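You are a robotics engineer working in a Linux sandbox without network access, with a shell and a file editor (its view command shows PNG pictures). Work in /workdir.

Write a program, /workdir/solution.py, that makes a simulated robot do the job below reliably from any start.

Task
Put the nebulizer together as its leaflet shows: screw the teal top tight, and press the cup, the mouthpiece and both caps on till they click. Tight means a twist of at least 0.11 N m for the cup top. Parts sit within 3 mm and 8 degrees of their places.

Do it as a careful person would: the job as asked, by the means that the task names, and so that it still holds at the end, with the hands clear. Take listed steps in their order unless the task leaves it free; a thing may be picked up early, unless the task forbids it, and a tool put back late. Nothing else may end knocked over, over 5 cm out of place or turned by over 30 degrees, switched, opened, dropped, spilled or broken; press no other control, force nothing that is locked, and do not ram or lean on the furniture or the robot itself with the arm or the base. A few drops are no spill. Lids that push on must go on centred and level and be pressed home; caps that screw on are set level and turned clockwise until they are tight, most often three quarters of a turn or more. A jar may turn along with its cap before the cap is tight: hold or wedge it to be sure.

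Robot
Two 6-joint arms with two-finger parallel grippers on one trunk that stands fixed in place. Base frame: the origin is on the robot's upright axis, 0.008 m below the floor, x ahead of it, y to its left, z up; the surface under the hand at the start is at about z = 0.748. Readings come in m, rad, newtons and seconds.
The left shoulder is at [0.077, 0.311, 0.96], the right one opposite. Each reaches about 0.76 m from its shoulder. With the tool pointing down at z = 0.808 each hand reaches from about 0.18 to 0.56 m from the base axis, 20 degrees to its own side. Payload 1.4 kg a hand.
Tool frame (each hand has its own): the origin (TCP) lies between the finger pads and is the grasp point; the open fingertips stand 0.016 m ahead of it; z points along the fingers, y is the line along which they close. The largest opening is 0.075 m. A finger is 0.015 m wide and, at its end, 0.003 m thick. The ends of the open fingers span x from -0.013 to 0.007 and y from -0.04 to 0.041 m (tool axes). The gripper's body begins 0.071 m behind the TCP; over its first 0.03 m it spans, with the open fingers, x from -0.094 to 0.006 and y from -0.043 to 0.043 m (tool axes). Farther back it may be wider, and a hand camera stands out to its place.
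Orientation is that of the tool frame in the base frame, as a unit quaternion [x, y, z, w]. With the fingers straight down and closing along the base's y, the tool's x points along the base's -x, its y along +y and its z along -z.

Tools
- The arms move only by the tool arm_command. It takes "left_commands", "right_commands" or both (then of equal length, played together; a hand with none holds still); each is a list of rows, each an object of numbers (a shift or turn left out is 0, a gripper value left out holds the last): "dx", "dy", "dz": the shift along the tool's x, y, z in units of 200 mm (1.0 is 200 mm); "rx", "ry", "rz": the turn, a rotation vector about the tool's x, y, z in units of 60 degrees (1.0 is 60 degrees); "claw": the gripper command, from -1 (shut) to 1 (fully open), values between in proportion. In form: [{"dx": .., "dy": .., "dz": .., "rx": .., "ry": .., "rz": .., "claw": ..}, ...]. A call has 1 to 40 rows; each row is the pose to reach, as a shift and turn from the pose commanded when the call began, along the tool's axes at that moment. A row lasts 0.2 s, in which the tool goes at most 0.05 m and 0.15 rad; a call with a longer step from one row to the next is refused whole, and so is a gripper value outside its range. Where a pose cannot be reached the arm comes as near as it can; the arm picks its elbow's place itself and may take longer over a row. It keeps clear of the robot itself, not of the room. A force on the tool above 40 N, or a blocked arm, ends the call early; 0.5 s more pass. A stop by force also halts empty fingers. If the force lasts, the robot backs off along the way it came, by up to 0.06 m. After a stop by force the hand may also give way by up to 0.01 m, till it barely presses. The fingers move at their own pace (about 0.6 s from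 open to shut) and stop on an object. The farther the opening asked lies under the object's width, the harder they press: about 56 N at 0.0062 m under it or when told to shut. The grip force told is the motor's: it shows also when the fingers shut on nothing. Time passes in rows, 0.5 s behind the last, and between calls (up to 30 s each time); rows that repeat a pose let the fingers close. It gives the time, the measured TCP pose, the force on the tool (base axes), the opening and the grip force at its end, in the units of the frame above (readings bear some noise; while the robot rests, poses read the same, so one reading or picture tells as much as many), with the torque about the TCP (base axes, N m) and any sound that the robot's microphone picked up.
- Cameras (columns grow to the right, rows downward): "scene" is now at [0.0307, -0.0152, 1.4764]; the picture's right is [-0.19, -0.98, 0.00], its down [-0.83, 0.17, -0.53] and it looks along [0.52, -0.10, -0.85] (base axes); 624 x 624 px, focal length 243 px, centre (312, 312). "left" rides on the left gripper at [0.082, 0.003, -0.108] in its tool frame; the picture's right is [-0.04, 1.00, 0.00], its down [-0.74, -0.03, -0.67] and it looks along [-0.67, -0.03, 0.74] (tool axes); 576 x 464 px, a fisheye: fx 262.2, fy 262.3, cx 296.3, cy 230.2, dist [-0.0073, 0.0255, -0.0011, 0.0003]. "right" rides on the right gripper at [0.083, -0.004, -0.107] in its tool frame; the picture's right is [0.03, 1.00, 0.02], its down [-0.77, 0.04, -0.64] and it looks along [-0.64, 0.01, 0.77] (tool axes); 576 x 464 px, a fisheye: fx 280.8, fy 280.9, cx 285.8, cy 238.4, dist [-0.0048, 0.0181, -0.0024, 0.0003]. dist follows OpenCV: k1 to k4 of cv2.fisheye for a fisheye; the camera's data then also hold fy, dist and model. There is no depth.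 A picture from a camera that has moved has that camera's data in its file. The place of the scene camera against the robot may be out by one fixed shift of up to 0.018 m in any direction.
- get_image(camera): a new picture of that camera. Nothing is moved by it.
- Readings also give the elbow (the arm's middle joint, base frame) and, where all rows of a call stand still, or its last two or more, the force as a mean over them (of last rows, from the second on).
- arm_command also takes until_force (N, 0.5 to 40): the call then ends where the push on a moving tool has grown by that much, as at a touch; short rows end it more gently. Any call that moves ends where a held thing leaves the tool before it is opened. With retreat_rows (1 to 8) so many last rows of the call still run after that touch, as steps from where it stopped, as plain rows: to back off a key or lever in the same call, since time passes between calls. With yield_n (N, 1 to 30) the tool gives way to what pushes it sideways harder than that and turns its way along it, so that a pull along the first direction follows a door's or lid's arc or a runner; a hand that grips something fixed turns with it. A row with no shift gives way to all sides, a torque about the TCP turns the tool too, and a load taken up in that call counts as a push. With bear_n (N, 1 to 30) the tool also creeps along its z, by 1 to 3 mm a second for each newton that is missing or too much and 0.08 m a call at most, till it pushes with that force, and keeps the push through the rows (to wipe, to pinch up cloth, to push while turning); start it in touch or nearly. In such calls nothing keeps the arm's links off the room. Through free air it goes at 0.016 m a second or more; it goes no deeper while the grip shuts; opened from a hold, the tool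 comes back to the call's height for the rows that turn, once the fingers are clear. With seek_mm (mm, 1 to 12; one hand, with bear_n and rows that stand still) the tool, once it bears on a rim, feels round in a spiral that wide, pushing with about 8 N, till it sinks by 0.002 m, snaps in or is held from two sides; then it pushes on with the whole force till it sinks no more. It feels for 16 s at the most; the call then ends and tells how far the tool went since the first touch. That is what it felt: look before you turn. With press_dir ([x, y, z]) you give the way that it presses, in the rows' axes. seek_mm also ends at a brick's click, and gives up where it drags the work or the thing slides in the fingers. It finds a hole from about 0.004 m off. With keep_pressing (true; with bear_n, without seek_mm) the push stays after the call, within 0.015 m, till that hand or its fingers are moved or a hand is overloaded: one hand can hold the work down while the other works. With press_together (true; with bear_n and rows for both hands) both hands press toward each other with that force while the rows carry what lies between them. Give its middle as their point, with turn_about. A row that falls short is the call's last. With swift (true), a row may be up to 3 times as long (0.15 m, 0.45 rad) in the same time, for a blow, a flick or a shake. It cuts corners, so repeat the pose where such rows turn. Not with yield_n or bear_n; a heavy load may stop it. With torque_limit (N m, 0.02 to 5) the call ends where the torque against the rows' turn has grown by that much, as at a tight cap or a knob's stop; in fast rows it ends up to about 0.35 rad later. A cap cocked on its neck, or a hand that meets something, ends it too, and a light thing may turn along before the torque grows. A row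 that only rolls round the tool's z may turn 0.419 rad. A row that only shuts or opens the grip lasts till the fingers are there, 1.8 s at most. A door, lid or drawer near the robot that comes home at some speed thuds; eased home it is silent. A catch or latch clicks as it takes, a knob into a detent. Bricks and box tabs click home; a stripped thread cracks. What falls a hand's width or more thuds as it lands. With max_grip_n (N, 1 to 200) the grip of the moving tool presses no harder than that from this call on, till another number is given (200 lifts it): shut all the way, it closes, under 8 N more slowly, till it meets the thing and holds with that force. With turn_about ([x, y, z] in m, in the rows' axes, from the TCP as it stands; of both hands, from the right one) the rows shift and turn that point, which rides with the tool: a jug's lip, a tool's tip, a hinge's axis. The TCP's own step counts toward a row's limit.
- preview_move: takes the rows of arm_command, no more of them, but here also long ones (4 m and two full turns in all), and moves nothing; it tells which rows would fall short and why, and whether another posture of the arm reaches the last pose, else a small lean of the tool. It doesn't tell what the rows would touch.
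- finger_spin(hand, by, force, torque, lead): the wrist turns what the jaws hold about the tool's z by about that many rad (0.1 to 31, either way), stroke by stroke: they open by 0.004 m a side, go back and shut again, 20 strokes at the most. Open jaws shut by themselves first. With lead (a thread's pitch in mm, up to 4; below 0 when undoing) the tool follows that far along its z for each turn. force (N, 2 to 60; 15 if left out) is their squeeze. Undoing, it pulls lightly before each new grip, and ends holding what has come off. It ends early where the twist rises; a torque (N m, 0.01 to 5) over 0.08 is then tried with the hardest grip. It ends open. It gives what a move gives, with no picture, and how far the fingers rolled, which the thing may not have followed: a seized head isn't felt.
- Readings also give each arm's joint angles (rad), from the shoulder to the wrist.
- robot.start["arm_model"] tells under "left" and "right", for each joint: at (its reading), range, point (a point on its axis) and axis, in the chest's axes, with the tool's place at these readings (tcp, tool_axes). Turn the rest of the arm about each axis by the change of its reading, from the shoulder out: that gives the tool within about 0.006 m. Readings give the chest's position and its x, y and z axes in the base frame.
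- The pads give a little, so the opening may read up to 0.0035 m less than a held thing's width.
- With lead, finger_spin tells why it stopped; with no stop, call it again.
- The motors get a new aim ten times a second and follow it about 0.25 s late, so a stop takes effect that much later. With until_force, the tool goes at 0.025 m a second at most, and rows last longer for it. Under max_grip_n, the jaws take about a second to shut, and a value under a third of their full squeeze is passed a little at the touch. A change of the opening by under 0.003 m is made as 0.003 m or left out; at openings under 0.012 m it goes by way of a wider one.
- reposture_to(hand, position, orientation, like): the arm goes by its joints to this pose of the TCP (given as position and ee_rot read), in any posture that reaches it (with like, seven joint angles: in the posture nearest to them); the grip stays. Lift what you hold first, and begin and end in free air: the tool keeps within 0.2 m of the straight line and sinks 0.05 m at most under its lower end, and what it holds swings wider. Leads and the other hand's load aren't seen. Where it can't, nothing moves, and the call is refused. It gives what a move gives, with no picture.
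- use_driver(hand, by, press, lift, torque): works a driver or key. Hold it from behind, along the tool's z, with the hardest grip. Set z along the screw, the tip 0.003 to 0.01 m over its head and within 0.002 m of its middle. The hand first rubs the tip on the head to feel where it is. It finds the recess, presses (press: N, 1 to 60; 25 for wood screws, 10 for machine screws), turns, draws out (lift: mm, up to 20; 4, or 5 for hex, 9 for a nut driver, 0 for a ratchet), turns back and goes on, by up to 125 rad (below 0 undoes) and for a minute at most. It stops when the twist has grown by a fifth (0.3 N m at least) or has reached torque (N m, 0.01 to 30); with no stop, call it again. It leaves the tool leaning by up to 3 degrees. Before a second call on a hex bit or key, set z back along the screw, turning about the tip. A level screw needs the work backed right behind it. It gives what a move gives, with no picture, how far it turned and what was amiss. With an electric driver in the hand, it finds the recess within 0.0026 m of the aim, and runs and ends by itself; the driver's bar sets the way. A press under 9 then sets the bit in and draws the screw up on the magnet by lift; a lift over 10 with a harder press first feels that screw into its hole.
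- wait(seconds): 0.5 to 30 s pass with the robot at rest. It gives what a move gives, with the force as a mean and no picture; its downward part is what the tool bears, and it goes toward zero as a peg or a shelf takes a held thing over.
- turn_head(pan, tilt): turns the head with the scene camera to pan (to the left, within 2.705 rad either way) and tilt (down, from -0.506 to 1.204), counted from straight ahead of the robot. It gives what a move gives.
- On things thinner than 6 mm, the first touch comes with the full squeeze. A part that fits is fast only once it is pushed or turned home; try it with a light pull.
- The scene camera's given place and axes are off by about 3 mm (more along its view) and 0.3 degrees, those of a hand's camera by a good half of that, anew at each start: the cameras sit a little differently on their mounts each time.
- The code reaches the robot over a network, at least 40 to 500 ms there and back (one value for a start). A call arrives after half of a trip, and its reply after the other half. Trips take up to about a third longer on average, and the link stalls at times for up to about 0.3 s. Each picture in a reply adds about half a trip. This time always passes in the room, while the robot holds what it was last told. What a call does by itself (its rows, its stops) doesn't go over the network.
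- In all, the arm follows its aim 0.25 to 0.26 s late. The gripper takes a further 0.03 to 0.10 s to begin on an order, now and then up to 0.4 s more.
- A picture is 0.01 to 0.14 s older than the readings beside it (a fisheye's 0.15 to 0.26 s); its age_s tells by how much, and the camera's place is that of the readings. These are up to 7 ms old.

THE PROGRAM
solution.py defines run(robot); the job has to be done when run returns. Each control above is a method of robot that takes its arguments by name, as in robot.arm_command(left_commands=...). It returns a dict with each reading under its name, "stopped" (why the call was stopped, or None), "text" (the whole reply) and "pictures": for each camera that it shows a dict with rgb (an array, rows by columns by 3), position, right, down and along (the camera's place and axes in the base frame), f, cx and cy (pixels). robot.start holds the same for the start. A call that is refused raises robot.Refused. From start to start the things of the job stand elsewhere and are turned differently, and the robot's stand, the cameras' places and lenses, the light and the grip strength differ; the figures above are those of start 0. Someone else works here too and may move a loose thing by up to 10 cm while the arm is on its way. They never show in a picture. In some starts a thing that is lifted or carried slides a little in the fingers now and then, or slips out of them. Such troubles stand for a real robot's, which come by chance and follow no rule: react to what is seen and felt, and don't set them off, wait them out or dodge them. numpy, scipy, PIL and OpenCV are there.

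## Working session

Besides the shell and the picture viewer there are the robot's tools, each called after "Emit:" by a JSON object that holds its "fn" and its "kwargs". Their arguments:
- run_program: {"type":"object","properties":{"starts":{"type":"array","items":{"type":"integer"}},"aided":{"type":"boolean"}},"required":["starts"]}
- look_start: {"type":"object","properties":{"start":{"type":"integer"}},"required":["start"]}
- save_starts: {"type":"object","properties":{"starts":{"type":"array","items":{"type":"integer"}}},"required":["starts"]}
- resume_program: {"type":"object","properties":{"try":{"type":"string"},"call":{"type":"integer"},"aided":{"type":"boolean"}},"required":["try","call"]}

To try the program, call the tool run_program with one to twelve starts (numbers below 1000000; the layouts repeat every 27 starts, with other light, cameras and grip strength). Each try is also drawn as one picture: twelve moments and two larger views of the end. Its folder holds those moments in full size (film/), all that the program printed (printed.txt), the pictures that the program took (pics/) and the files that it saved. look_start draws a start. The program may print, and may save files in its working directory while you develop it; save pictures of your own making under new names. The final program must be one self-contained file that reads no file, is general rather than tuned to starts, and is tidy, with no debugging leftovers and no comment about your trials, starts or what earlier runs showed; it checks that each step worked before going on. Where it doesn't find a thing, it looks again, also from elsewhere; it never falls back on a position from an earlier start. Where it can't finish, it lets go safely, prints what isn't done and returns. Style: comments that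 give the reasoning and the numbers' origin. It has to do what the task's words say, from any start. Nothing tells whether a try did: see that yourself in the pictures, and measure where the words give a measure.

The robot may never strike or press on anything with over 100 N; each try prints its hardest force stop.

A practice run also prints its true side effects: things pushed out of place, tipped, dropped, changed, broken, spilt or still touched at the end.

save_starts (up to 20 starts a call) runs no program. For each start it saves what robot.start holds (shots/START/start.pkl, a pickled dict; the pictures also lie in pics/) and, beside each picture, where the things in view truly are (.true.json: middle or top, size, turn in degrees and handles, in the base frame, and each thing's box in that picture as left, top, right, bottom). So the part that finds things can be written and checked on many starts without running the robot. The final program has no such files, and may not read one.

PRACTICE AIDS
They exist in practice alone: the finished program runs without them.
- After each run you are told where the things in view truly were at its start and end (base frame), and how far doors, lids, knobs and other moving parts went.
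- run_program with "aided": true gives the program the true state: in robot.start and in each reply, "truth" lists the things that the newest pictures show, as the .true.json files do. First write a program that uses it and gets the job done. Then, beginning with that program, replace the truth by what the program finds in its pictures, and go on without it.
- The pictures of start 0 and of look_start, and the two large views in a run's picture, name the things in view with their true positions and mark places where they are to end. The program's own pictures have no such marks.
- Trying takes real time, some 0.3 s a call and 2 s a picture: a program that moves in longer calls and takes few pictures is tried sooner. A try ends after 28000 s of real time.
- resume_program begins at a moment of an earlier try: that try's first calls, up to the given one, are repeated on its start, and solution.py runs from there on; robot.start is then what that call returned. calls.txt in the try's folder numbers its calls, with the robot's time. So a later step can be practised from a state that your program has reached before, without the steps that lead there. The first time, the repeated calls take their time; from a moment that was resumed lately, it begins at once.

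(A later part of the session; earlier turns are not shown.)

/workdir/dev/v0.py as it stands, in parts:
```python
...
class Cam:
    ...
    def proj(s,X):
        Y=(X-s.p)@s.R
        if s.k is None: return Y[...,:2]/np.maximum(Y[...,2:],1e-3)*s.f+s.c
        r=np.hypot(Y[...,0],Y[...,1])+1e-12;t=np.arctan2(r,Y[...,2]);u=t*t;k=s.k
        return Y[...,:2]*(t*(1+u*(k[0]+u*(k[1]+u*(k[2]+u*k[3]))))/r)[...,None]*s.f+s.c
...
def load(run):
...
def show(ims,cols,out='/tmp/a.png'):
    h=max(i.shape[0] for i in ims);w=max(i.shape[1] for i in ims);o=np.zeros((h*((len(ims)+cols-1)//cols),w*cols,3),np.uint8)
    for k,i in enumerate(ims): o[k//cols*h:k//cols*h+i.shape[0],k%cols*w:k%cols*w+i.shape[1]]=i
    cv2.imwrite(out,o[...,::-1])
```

```bash
cd /workdir; cat dev/v0.py dev/cal1.py dev/cal2.py dev/crops.py dev/mont.py
```

```text
from k0 import *
import copy
np.set_printoptions(precision=2,suppress=True,linewidth=220)
class Cam:
    def __init__(s,p,name=None):
        s.name=name;s.rgb=p['rgb'];s.p=np.array(p['position'],float);R=np.array([p['right'],p['down'],p['along']]).T
        s.R=Rot.from_matrix(R).as_matrix();s.f=np.array([p['f'],p.get('fy',p['f'])]);s.c=np.array([p['cx'],p['cy']]);s.k=p.get('dist') if p.get('model')=='fisheye' else None
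    def moved(s,d):
        c=copy.copy(s);c.p=s.p+d[:3];c.R=rot(d[3:6])@s.R;return c
    def proj(s,X):
        Y=(X-s.p)@s.R
        if s.k is None: return Y[...,:2]/np.maximum(Y[...,2:],1e-3)*s.f+s.c
        r=np.hypot(Y[...,0],Y[...,1])+1e-12;t=np.arctan2(r,Y[...,2]);u=t*t;k=s.k
        return Y[...,:2]*(t*(1+u*(k[0]+u*(k[1]+u*(k[2]+u*k[3]))))/r)[...,None]*s.f+s.c
    def ray(s,uv):
        x=(np.asarray(uv,float)-s.c)/s.f
        if s.k is None: return unit(np.concatenate([x,np.ones_like(x[...,:1])],-1))@s.R.T
        d=norm(x,axis=-1,keepdims=True)+1e-12;t=d.copy();k=s.k
        for i in range(8): u=t*t;t=d/(1+u*(k[0]+u*(k[1]+u*(k[2]+u*k[3]))))
        return np.concatenate([x/d*np.sin(t),np.cos(t)],-1)@s.R.T
def samp(img,uv):
    uv=np.asarray(uv,np.float32);sh=uv.shape[:-1];u=uv.reshape(-1,sh[-1],2)
    return cv2.remap(img,u[...,0],u[...,1],cv2.INTER_LINEAR).reshape(sh+img.shape[2:])
def load(run):
    import glob
    log=pickle.load(open(glob.glob(f'/workdir/runs/{run}/log.pkl')[0],'rb'));V=[]
    last=log[0]
    for r in log[1:]:
        if 'left_position' in r: last=r
        for n,p in r['pictures'].items():
            c=Cam(p,n);c.r=last;c.truth={t['name']:t for t in r.get('truth',[])};V.append(c)
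    T={}
    for r in log[::-1]: T.update({t['name']:t for t in r.get('truth',[])})
    return log,V,T
def blue(rgb):
    f=rgb.astype(np.float32)+8;return np.clip((np.log(f[...,2]/f[...,0])-0.2)/0.25,0,1)
def gripmask(V):
    m=np.max([cv2.GaussianBlur(v.rgb,(0,0),1).max(2) for v in V],0)<105
    m=cv2.morphologyEx(m.astype(np.uint8),cv2.MORPH_CLOSE,np.ones((9,9)))
    return cv2.dilate(m,np.ones((11,11))).astype(np.float32)
def rrect(a,b,r,n=30):
    P=[];N=[]
    for i,(sx,sy) in enumerate([(1,1),(-1,1),(-1,-1),(1,-1)]):
        t=np.linspace(0,np.pi/2,7)+i*np.pi/2;d=np.c_[np.cos(t),np.sin(t)];P.append(d*r+[sx*(a-r),sy*(b-r)]);N.append(d)
        nx=[(-1,1),(-1,-1),(1,-1),(1,1)][i];e=d[-1]*r+[nx[0]*(a-r),nx[1]*(b-r)]
        P.append(np.linspace(P[-1][-1],e,n)[1:-1]);N.append(np.tile(d[-1],(n-2,1)))
    return np.vstack(P),np.vstack(N)
def show(ims,cols,out='/tmp/a.png'):
    h=max(i.shape[0] for i in ims);w=max(i.shape[1] for i in ims);o=np.zeros((h*((len(ims)+cols-1)//cols),w*cols,3),np.uint8)
    for k,i in enumerate(ims): o[k//cols*h:k//cols*h+i.shape[0],k%cols*w:k%cols*w+i.shape[1]]=i
    cv2.imwrite(out,o[...,::-1])
from v0 import *
from scipy.optimize import least_squares
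import sys
# shape: a,b,r,zp, 3x(x,y,R,h)
sh0=np.array([85,55,15,63,-55,28,13,14,-55,-28,11,14,50,8,16,18])*1e-3
def model(sh,eye):
    P,N=rrect(*sh[:3],n=16);X=[np.c_[P,np.full(len(P),sh[3])]];T=[np.c_[-N[:,1],N[:,0],0*P[:,0]]];g=[np.zeros(len(P))]
    X[0][:,2]-=(np.einsum('ij,ij->i',N,eye[:2]-P)>0)*THICK
    for i in range(3):
        x,y,R,h=sh[4+4*i:8+4*i];e=eye-[x,y,0];az=np.arctan2(e[1],e[0]);w=np.arccos(min(1,R/np.hypot(*e[:2])))
        for t,z in((np.linspace(w,2*np.pi-w,12)+az,sh[3]+h),(np.linspace(-w,w,12)+az,sh[3])):
            X.append(np.c_[x+R*np.cos(t),y+R*np.sin(t),z+0*t]);T.append(np.c_[-np.sin(t),np.cos(t),0*t]);g.append(np.ones(12))
        for sg in(1,-1):
            t=az+sg*w;z=sh[3]+h*np.linspace(.15,.85,4);X.append(np.c_[x+R*np.cos(t)+0*z,y+R*np.sin(t)+0*z,z]);T.append(np.tile([0,0,sg],(4,1)));g.append(np.ones(4))
    return np.vstack(X),np.vstack(T),np.concatenate(g)
THICK=0.002
items=[]
for run in sys.argv[1:]:
    log,V,T=load(run);c=T['nebulizer compressor'];o=np.r_[c['centre'][:2],c['foot_top_z'][0]];Rc=rz(rad(c['yaw']));s=c['size'][0]/0.19
    M={h:gripmask([v for v in V if v.name==h]) for h in('left','right')}
    for v in V:
        if v.name=='scene': continue
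        B=blue(v.rgb);m=M[v.name]
        P,N=rrect(*sh0[:3],n=10);W=lambda P,z=sh0[3]:np.c_[P,np.full(len(P),z)]*s@Rc.T+o
        gx=np.stack(np.meshgrid(np.linspace(-.07,.07,8),np.linspace(-.04,.04,5)),-1).reshape(-1,2)
        Xi=W(np.vstack([P-N*0.004,gx]));Xo=W(P+N*0.005);F=(cv2.GaussianBlur(B,(0,0),1.5)-0.5)*(1-m);best=[]
        for a in np.arange(-8,8.1,.5):
          for b in np.arange(-8,8.1,.5):
            for g in (-4,-2,0,2,4):
                d=np.r_[0,0,0,v.R@rad([a,b,g])];w=v.moved(d);best.append((samp(F,w.proj(Xi)).sum()-samp(F,w.proj(Xo)).sum(),d))
        d=max(best,key=lambda x:x[0])[1]
        f=v.rgb.astype(np.float32)
        items.append(dict(v=v,d=d,o=o,Rc=Rc,s=s,m=m,F=cv2.GaussianBlur(f[...,2]-f[...,0],(0,0),0.8),run=run))
def uv(it,d,sh):
    w=it['v'].moved(d);X,T,g=model(sh,(it['v'].p+it['d'][:3]-it['o'])@it['Rc']/it['s']);X=X*it['s']@it['Rc'].T+it['o'];return w.proj(X),w.proj(X+T@it['Rc'].T*1e-4),g
sh=sh0.copy()
for L in(9,7,6,5,4,3,3,2,2,2):
    H=np.zeros((len(sh),)*2);G=np.zeros(len(sh));tot=[]
    for it in items:
        u,u2,g=uv(it,it['d'],sh);t=unit(u2-u);n=np.c_[-t[:,1],t[:,0]]*np.where(g>0,1,-1)[:,None]
        k=np.arange(-L,L+.01,.25);pts=u[:,None]+k[:,None]*n[:,None];e=samp(it['F'],pts+n[:,None]*.7)-samp(it['F'],pts-n[:,None]*.7)
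        e2=np.maximum(e-0.6*e.max(1,keepdims=True),0);r=(e2*k).sum(1)/(e2.sum(1)+1e-9)
        ok=(e.max(1)>12)&(samp(1-it['m'],pts).min(1)>.9);w=ok/(1+(r/(L/4))**2)**2
        J=np.array([((uv(it,it['d']+1e-5*x[:6],sh+1e-5*x[6:])[0]-u)*n).sum(1)/1e-5 for x in np.eye(6+len(sh))]).T
        A=J.T@(J*w[:,None]);b=J.T@(w*r);pr=1/np.r_[[0.01]*3,[0.1]*3]**2;A[:6,:6]+=np.diag(pr);b[:6]-=pr*it['d']
        Ai=np.linalg.inv(A[:6,:6]);it['sol']=(Ai@b[:6],Ai@A[:6,6:]);H+=A[6:,6:]-A[6:,:6]@it['sol'][1];G+=b[6:]-A[6:,:6]@it['sol'][0];it['res']=np.median(abs(r[ok])) if ok.any() else 9;it['n']=ok.sum();it['H']=A[:6,:6]
    pr=np.full(len(sh),1/0.003**2);pr[[0,3]]=1e12
    ds=np.linalg.solve(H+np.diag(pr),G-pr*(sh-sh0));sh+=ds
    for it in items: it['d']=it['d']+it['sol'][0]-it['sol'][1]@ds
print(sh*1e3)
ims=[]
for it in items:
    v=it['v'];h=v.name;p=np.array(v.r[h+'_position']);R=Rot.from_quat(v.r[h+'_ee_rot']).as_matrix();d=it['d']
    dt=d[:3]+rot(d[3:])@(p-v.p)+v.p-p;q=np.delete(v.r[h+'_joint angles'],2);Z=rz(q[0]*(1 if h=='right' else -1))
    print(it['run'][-3:],h[0],it['n'],round(it['res'],2),'tcp(arm)',Z.T@dt*1e3,'rot(arm)',np.degrees(Z.T@d[3:]),'rot(tool)',np.degrees(R.T@d[3:]),q)
    im=v.rgb.copy()
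    for x,y in uv(it,d,sh)[0]: cv2.circle(im,(int(x+.5),int(y+.5)),0,(255,0,0))
    ims.append(im[::-1,::-1])
show(ims[::10][:9],3)
pickle.dump([(it['run'],it['v'].name,it['v'].r[it['v'].name+'_joint angles'],it['v'].p,it['v'].R,it['d'],it['H'],it['res']) for it in items],open('/tmp/cal.pkl','wb'))
from v0 import *
from scipy.optimize import least_squares
D=pickle.load(open('/tmp/cal.pkl','rb'))
def grav(k,q):
    def U(q):
        p,R=k.fk(q);a,b=q[1],q[1]+q[2]-k.bend
        return 9.81*(1.0*(p+R@[-0.04,0,-0.14])[2]+0.4*(k.l1*np.cos(a)+k.l2*np.cos(b))+1.0*(k.l1*np.cos(a)+.5*k.l2*np.cos(b))+1.4*.5*k.l1*np.cos(a))
    return np.array([-(U(q+1e-5*e)-U(q))/1e-5 for e in np.eye(6)])
for name,sel in (('offs+cam',list(range(6))+list(range(12,18))),('offs+base+cam',list(range(18))),('offs+base+cam+grav',list(range(24))),('offs+base+cam+gain',list(range(18))+list(range(24,30))),('all',list(range(30)))):
  print(name)
  for key in sorted({d[:2] for d in D}):
    k=Kin(key[1]);E=[]
    for d in D:
        if d[:2]!=key: continue
        q=np.delete(d[2],2);p,R=k.fk(q)
        if np.sqrt(np.diag(np.linalg.inv(d[6])))[:3].max()>0.004: continue
        E.append((q,R.T@(d[3]-p),R.T@d[4],d[3]+d[5][:3],rot(d[5][3:])@d[4],grav(k,q)))
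    sig=np.r_[[.03]*6,[.003]*3,[.01]*3,[.002]*3,[.003]*3,[.005]*3,[.03]*3,[.02]*6]
    def res(y,raw=False):
        x=np.zeros(30);x[sel]=y;x=x*sig;o=[]
        for q,cp,cR,tp,tR,g in E:
            p,R=k.fk(q+x[:6]+x[18:24]*g+x[24:]*(q-[.5,.7,1.2,.8,1.57,0]));B=rot(x[9:12]);p=B@(p-k.base)+k.base+x[6:9];R=B@R
            o.append(np.r_[(p+R@(cp+x[12:15])-tp)*1e3,np.degrees(rotvec(R@rot(x[15:18])@cR@tR.T))])
        o=np.array(o)
        return o if raw else np.r_[(o/np.r_[[.4]*3,[.1]*3]).ravel(),y]
    r=least_squares(res,np.zeros(len(sel)),loss='soft_l1');x=np.zeros(30);x[sel]=r.x;x*=sig
    print(key[0][-3:],key[1][0],len(E),'rms',np.sqrt((res(r.x,True)**2).mean(0)),'off',np.degrees(x[:6]),*(('base',x[6:9]*1e3,np.degrees(x[9:12]),'cam',x[12:15]*1e3,np.degrees(x[15:18]),'\n      g',x[18:24]*1e3,x[24:]*100) if name=='all' else ()))
from v0 import *
import sys
def virt(v,c,half,n=330):
    z=unit(c-v.p);x=unit(np.cross(z,UP));y=np.cross(z,x);g=np.linspace(-half,half,n);a,b=np.meshgrid(g,g)
    u=v.proj(c+a[...,None]*x+b[...,None]*y).astype(np.float32);return cv2.remap(v.rgb,u[...,0],u[...,1],cv2.INTER_CUBIC)
if __name__=='__main__':
  ims=[]
  for run in sys.argv[2:]:
    log,V,T=load(run)
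    for h,names in(('left',('air filter','filter cap','saline vial','mist baffle')),('right',('medicine cup','cup top','mouthpiece','valve cap'))):
        if h!=sys.argv[1]: continue
        for n in names:
            c=np.array(T[n]['centre']);W=sorted([v for v in V if v.name==h],key=lambda v:norm(np.array(v.r[h+'_position'])[:2]-.03*unit(v.R[:2,2])-c[:2]))[:2]
            for v in W: ims.append(virt(v,c,0.045,400))
  show(ims,4)
import sys
from PIL import Image, ImageDraw
# usage: mont.py out cols scale crop(l,t,r,b|-) files...   (hand pictures are turned upright)
out,cols,sc,crop=sys.argv[1],int(sys.argv[2]),float(sys.argv[3]),sys.argv[4]
ims=[]
for f in sys.argv[5:]:
    a=Image.open(f).convert('RGB')
    if crop!='-': a=a.crop(tuple(map(int,crop.split(','))))
    if 'left' in f or 'right' in f: a=a.rotate(180)
    a=a.resize((int(a.width*sc),int(a.height*sc)),Image.LANCZOS)
    ImageDraw.Draw(a).text((2,2),f.split('/')[-1],fill=(255,255,0)); ims.append(a)
w=max(a.width for a in ims);h=max(a.height for a in ims)
im=Image.new('RGB',(w*cols,h*((len(ims)+cols-1)//cols)))
for i,a in enumerate(ims): im.paste(a,(i%cols*w,i//cols*h))
im.save(out)
```

View /workdir/start0/pics/000_scene.png

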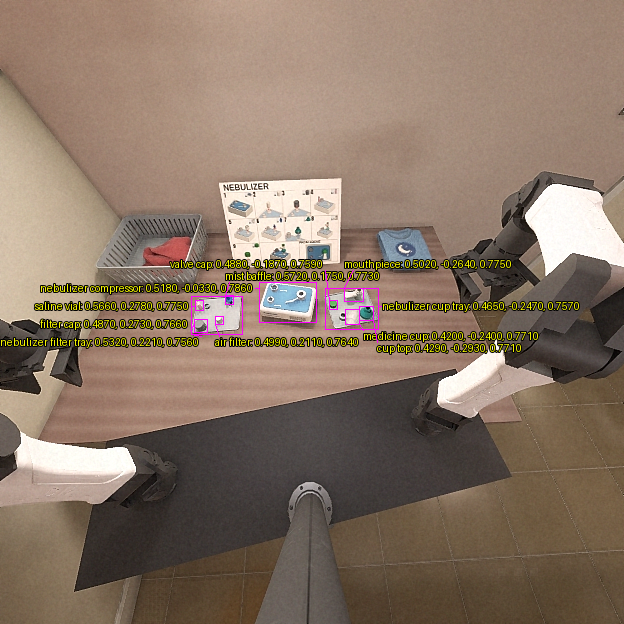

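```bash
cd /workdir/dev; ls ../runs/008_start0/pics | head -30; python mont.py /tmp/m.png 3 1 - $(ls ../runs/008_start0/pics/*left.png | tail -5 | sed -n '1p;3p;5p') $(ls ../runs/008_start0/pics/*right.png | tail -5| sed -n '1p;3p;5p'); python crops.py right 006_start24; cp /tmp/a.png /tmp/b.png; python crops.py left 006_start24
```

```text
000_left.json
000_left.png
000_right.json
000_right.png
000_scene.json
000_scene.png
004_scene.json
004_scene.png
006_left.json
006_left.png
009_left.json
009_left.png
011_left.json
011_left.png
014_left.json
014_left.png
016_left.json
016_left.png
020_right.json
020_right.png
023_right.json
023_right.png
025_right.json
025_right.png
028_right.json
028_right.png
030_right.json
030_right.png
```

View /tmp/m.png

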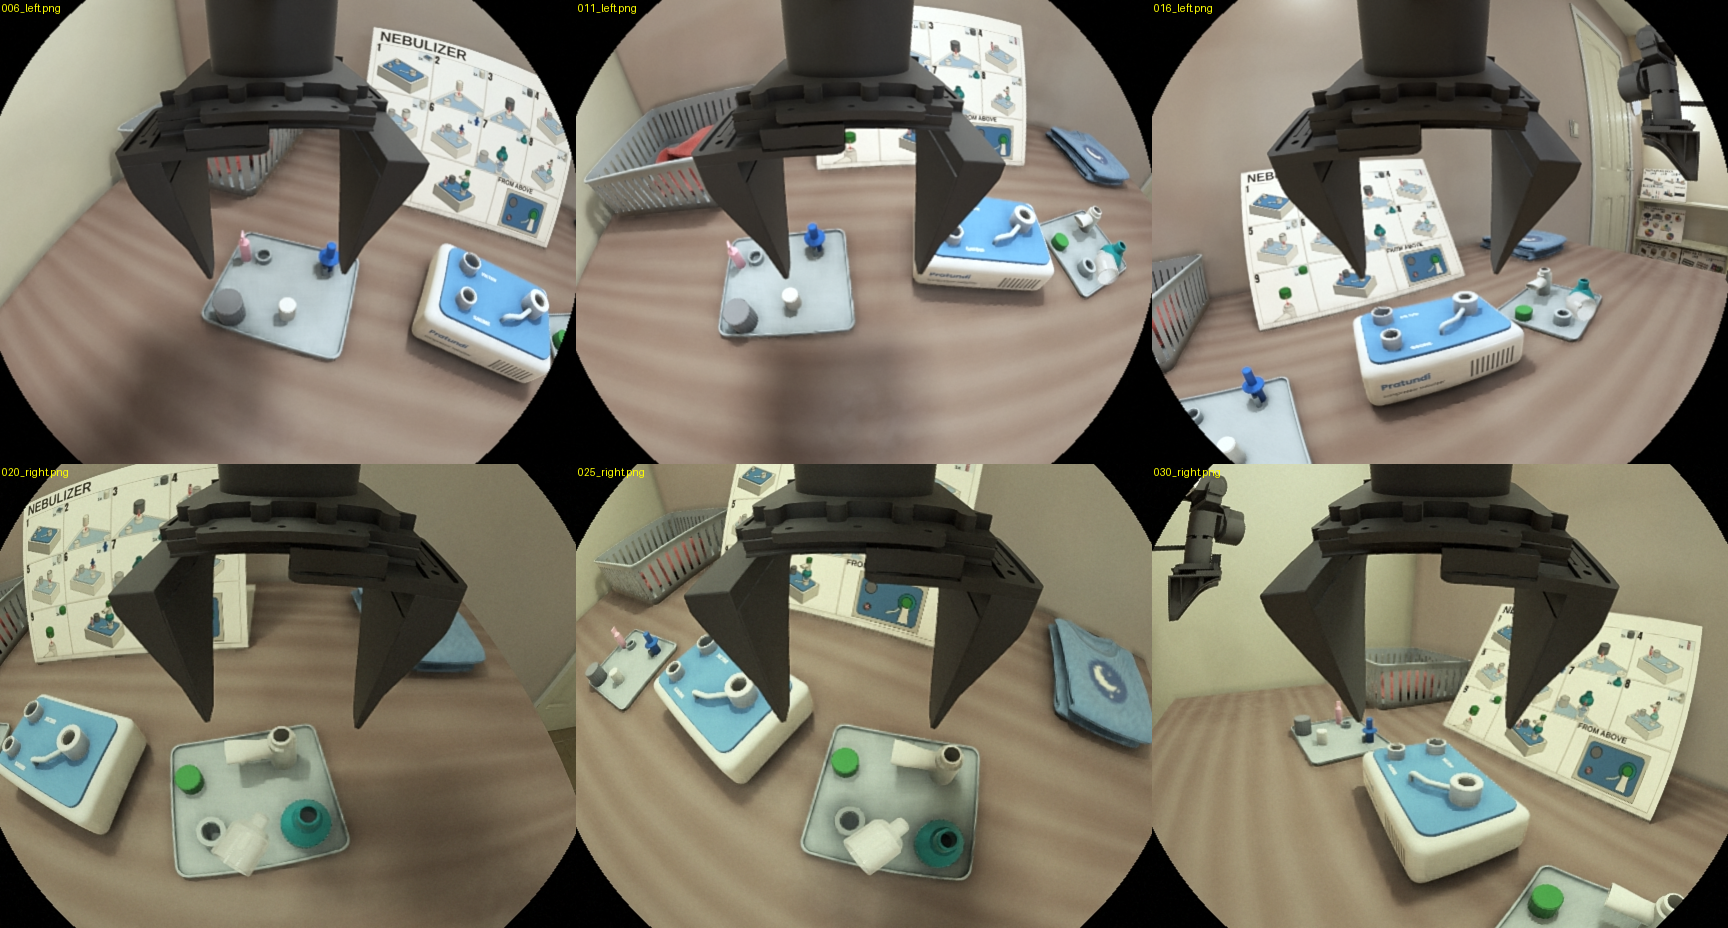

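View /tmp/b.png

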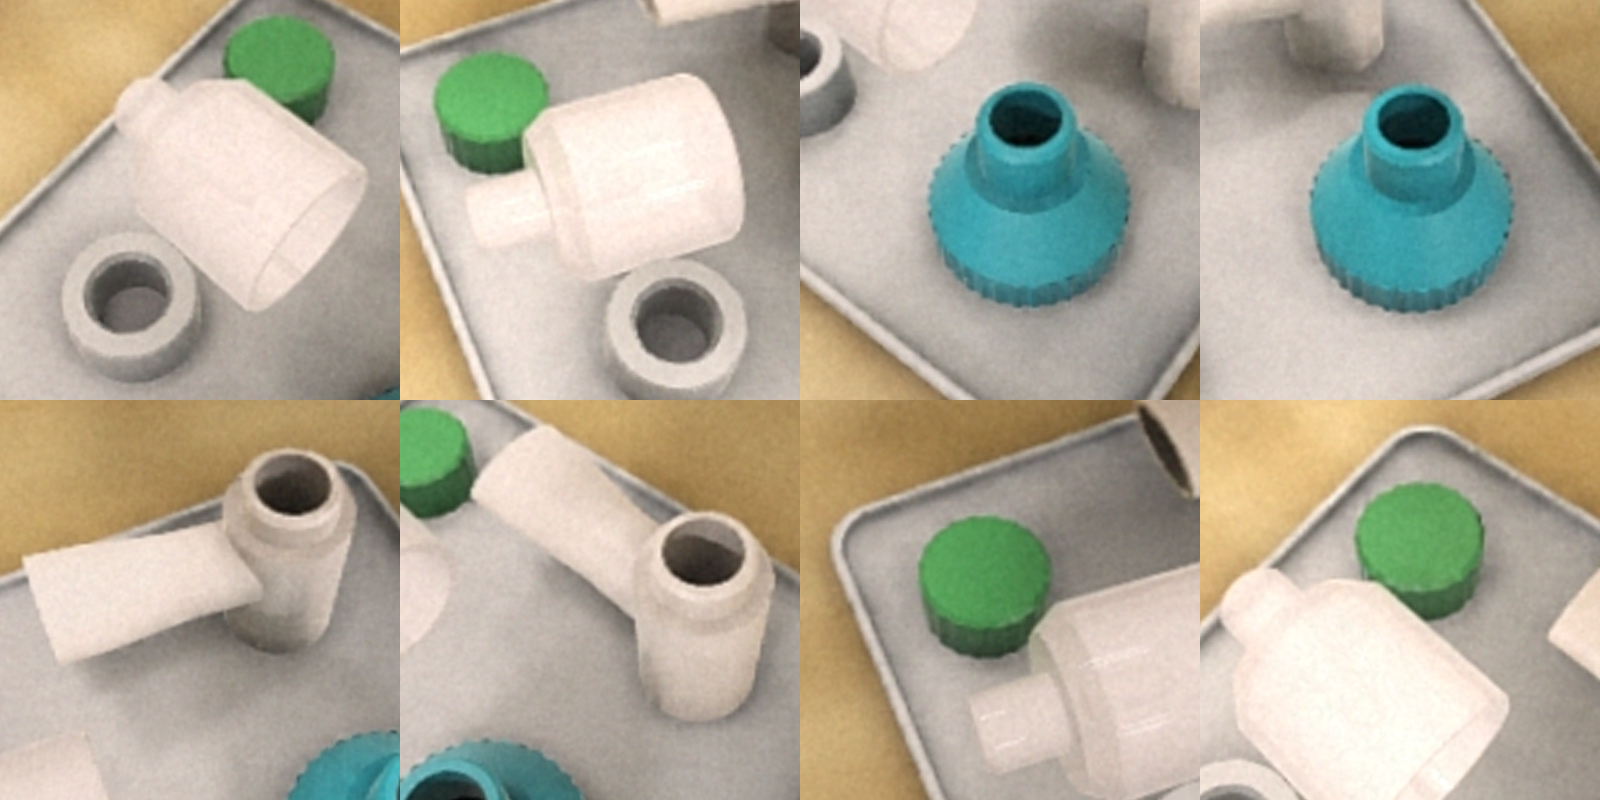

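View /tmp/a.png

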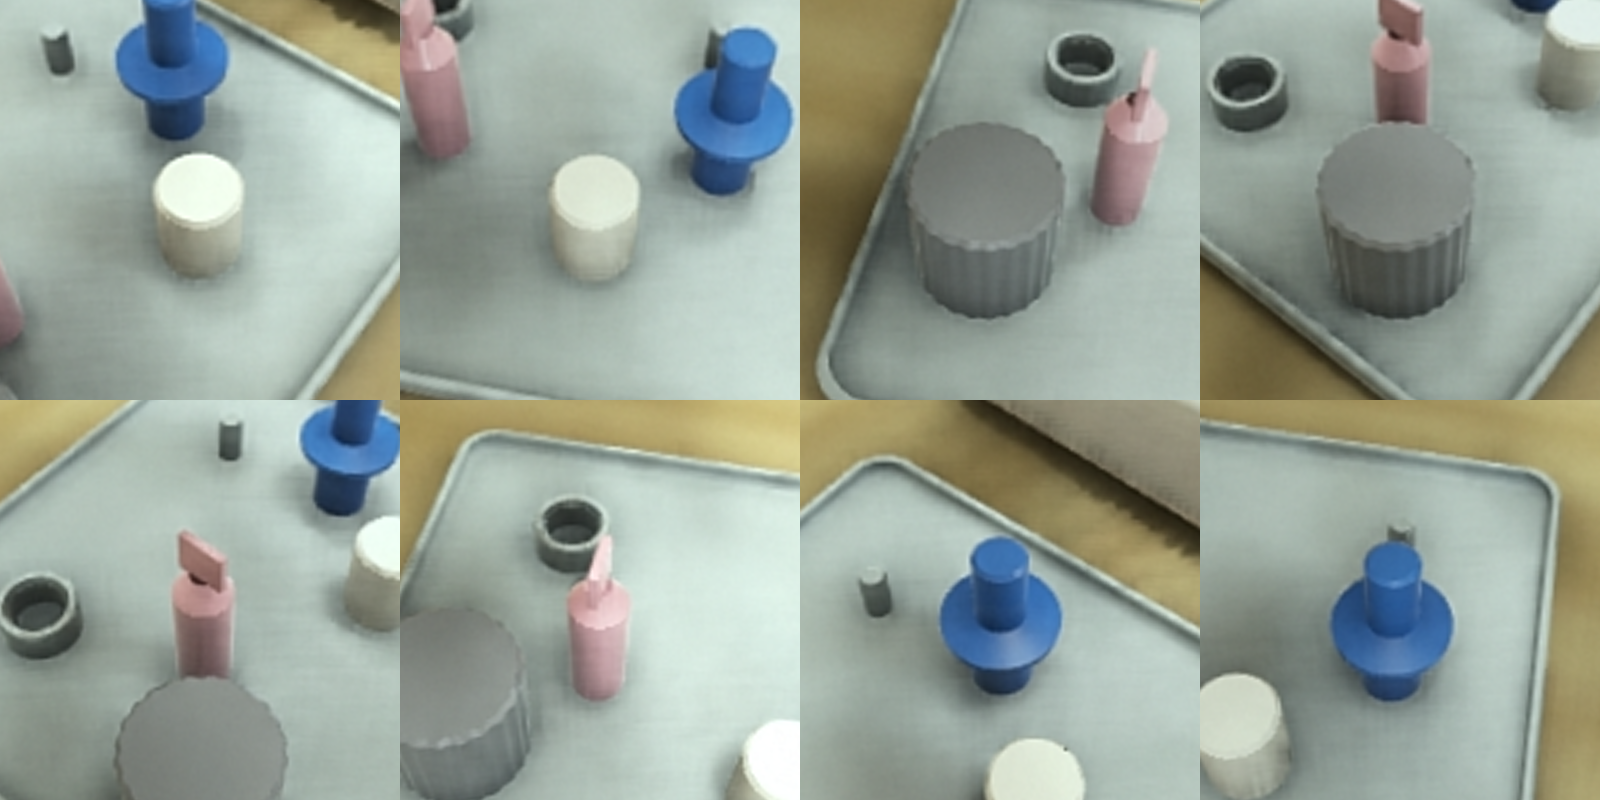

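```bash
cd /workdir/dev; cat ../shots/1/pics/000_scene.true.json | head -c 2500; echo; cat ../shots/1/pics/000_left.json; cat > lf.py <<'E'
from v0 import *
import json
ims=[]
for s in range(47):
    st=pickle.load(open(f'../shots/{s}/start.pkl','rb'));v=Cam(st['pictures']['scene'])
    T={t['name']:t for t in json.load(open(f'../shots/{s}/pics/000_scene.true.json'))} if 0 else None
    a,b=np.meshgrid(np.linspace(.36,-.42,260),np.linspace(0.36,-0.02,130))
    X=np.stack([0.70+b*0.55,a,0.745+b*0.83],-1);u=v.proj(X).astype(np.float32)
    ims.append(cv2.remap(v.rgb,u[...,0],u[...,1],cv2.INTER_CUBIC))
show(ims,7)
E
python lf.py
```

```text
{"time_s": 0.0, "things": [{"name": "nebulizer compressor", "centre": [0.548, -0.08, 0.784], "size": [0.181, 0.124, 0.077], "yaw": -112.0, "tilt": 0, "foot_top_z": [0.745, 0.822], "box": [245, 241, 300, 277]}, {"name": "air filter", "centre": [0.527, 0.138, 0.761], "size": [0.019, 0.019, 0.025], "yaw": -22.0, "tilt": 0, "foot_top_z": [0.749, 0.774], "box": [211, 280, 219, 288]}, {"name": "saline vial", "centre": [0.592, 0.157, 0.773], "size": [0.013, 0.013, 0.048], "yaw": -138.0, "tilt": 0, "foot_top_z": [0.749, 0.797], "box": [200, 264, 209, 274]}, {"name": "mist baffle", "centre": [0.587, 0.093, 0.771], "size": [0.027, 0.027, 0.044], "yaw": 171.0, "tilt": 0, "foot_top_z": [0.749, 0.793], "box": [219, 260, 227, 270]}, {"name": "filter cap", "centre": [0.524, 0.206, 0.764], "size": [0.032, 0.032, 0.03], "yaw": 100.0, "tilt": 0, "foot_top_z": [0.749, 0.78], "box": [188, 284, 201, 296]}, {"name": "medicine cup", "centre": [0.434, -0.25, 0.768], "size": [0.038, 0.038, 0.053], "yaw": 108.0, "tilt": 90, "foot_top_z": [0.749, 0.787], "box": [324, 262, 336, 278]}, {"name": "cup top", "centre": [0.423, -0.409, 0.765], "size": [0.046, 0.046, 0.04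], "yaw": 31.0, "tilt": 0, "foot_top_z": [0.745, 0.785], "box": [365, 256, 378, 270]}, {"name": "mouthpiece", "centre": [0.492, -0.294, 0.773], "size": [0.027, 0.067, 0.048], "yaw": 152.0, "tilt": 2, "foot_top_z": [0.747, 0.798]}, {"name": "valve cap", "centre": [0.516, -0.213, 0.757], "size": [0.028, 0.028, 0.015], "yaw": 74.0, "tilt": 0, "foot_top_z": [0.749, 0.764], "box": [308, 254, 316, 263]}, {"name": "nebulizer cup tray", "centre": [0.47, -0.26, 0.755], "size": [0.162, 0.143, 0.02], "yaw": -118.0, "tilt": 0, "foot_top_z": [0.745, 0.765], "box": [304, 251, 352, 286]}]}
{"position": [0.1948, 0.4458, 1.0972], "right": [0.0857, 0.9935, 0.0752], "down": [0.7923, -0.1137, 0.5995], "along": [0.604, 0.0082, -0.7968], "f": 275.6, "cx": 298.8, "cy": 230.5, "fy": 275.7, "dist": [0.0083, 0.0192, 0.0009, 0.0007], "model": "fisheye", "age_s": 0.218}
```

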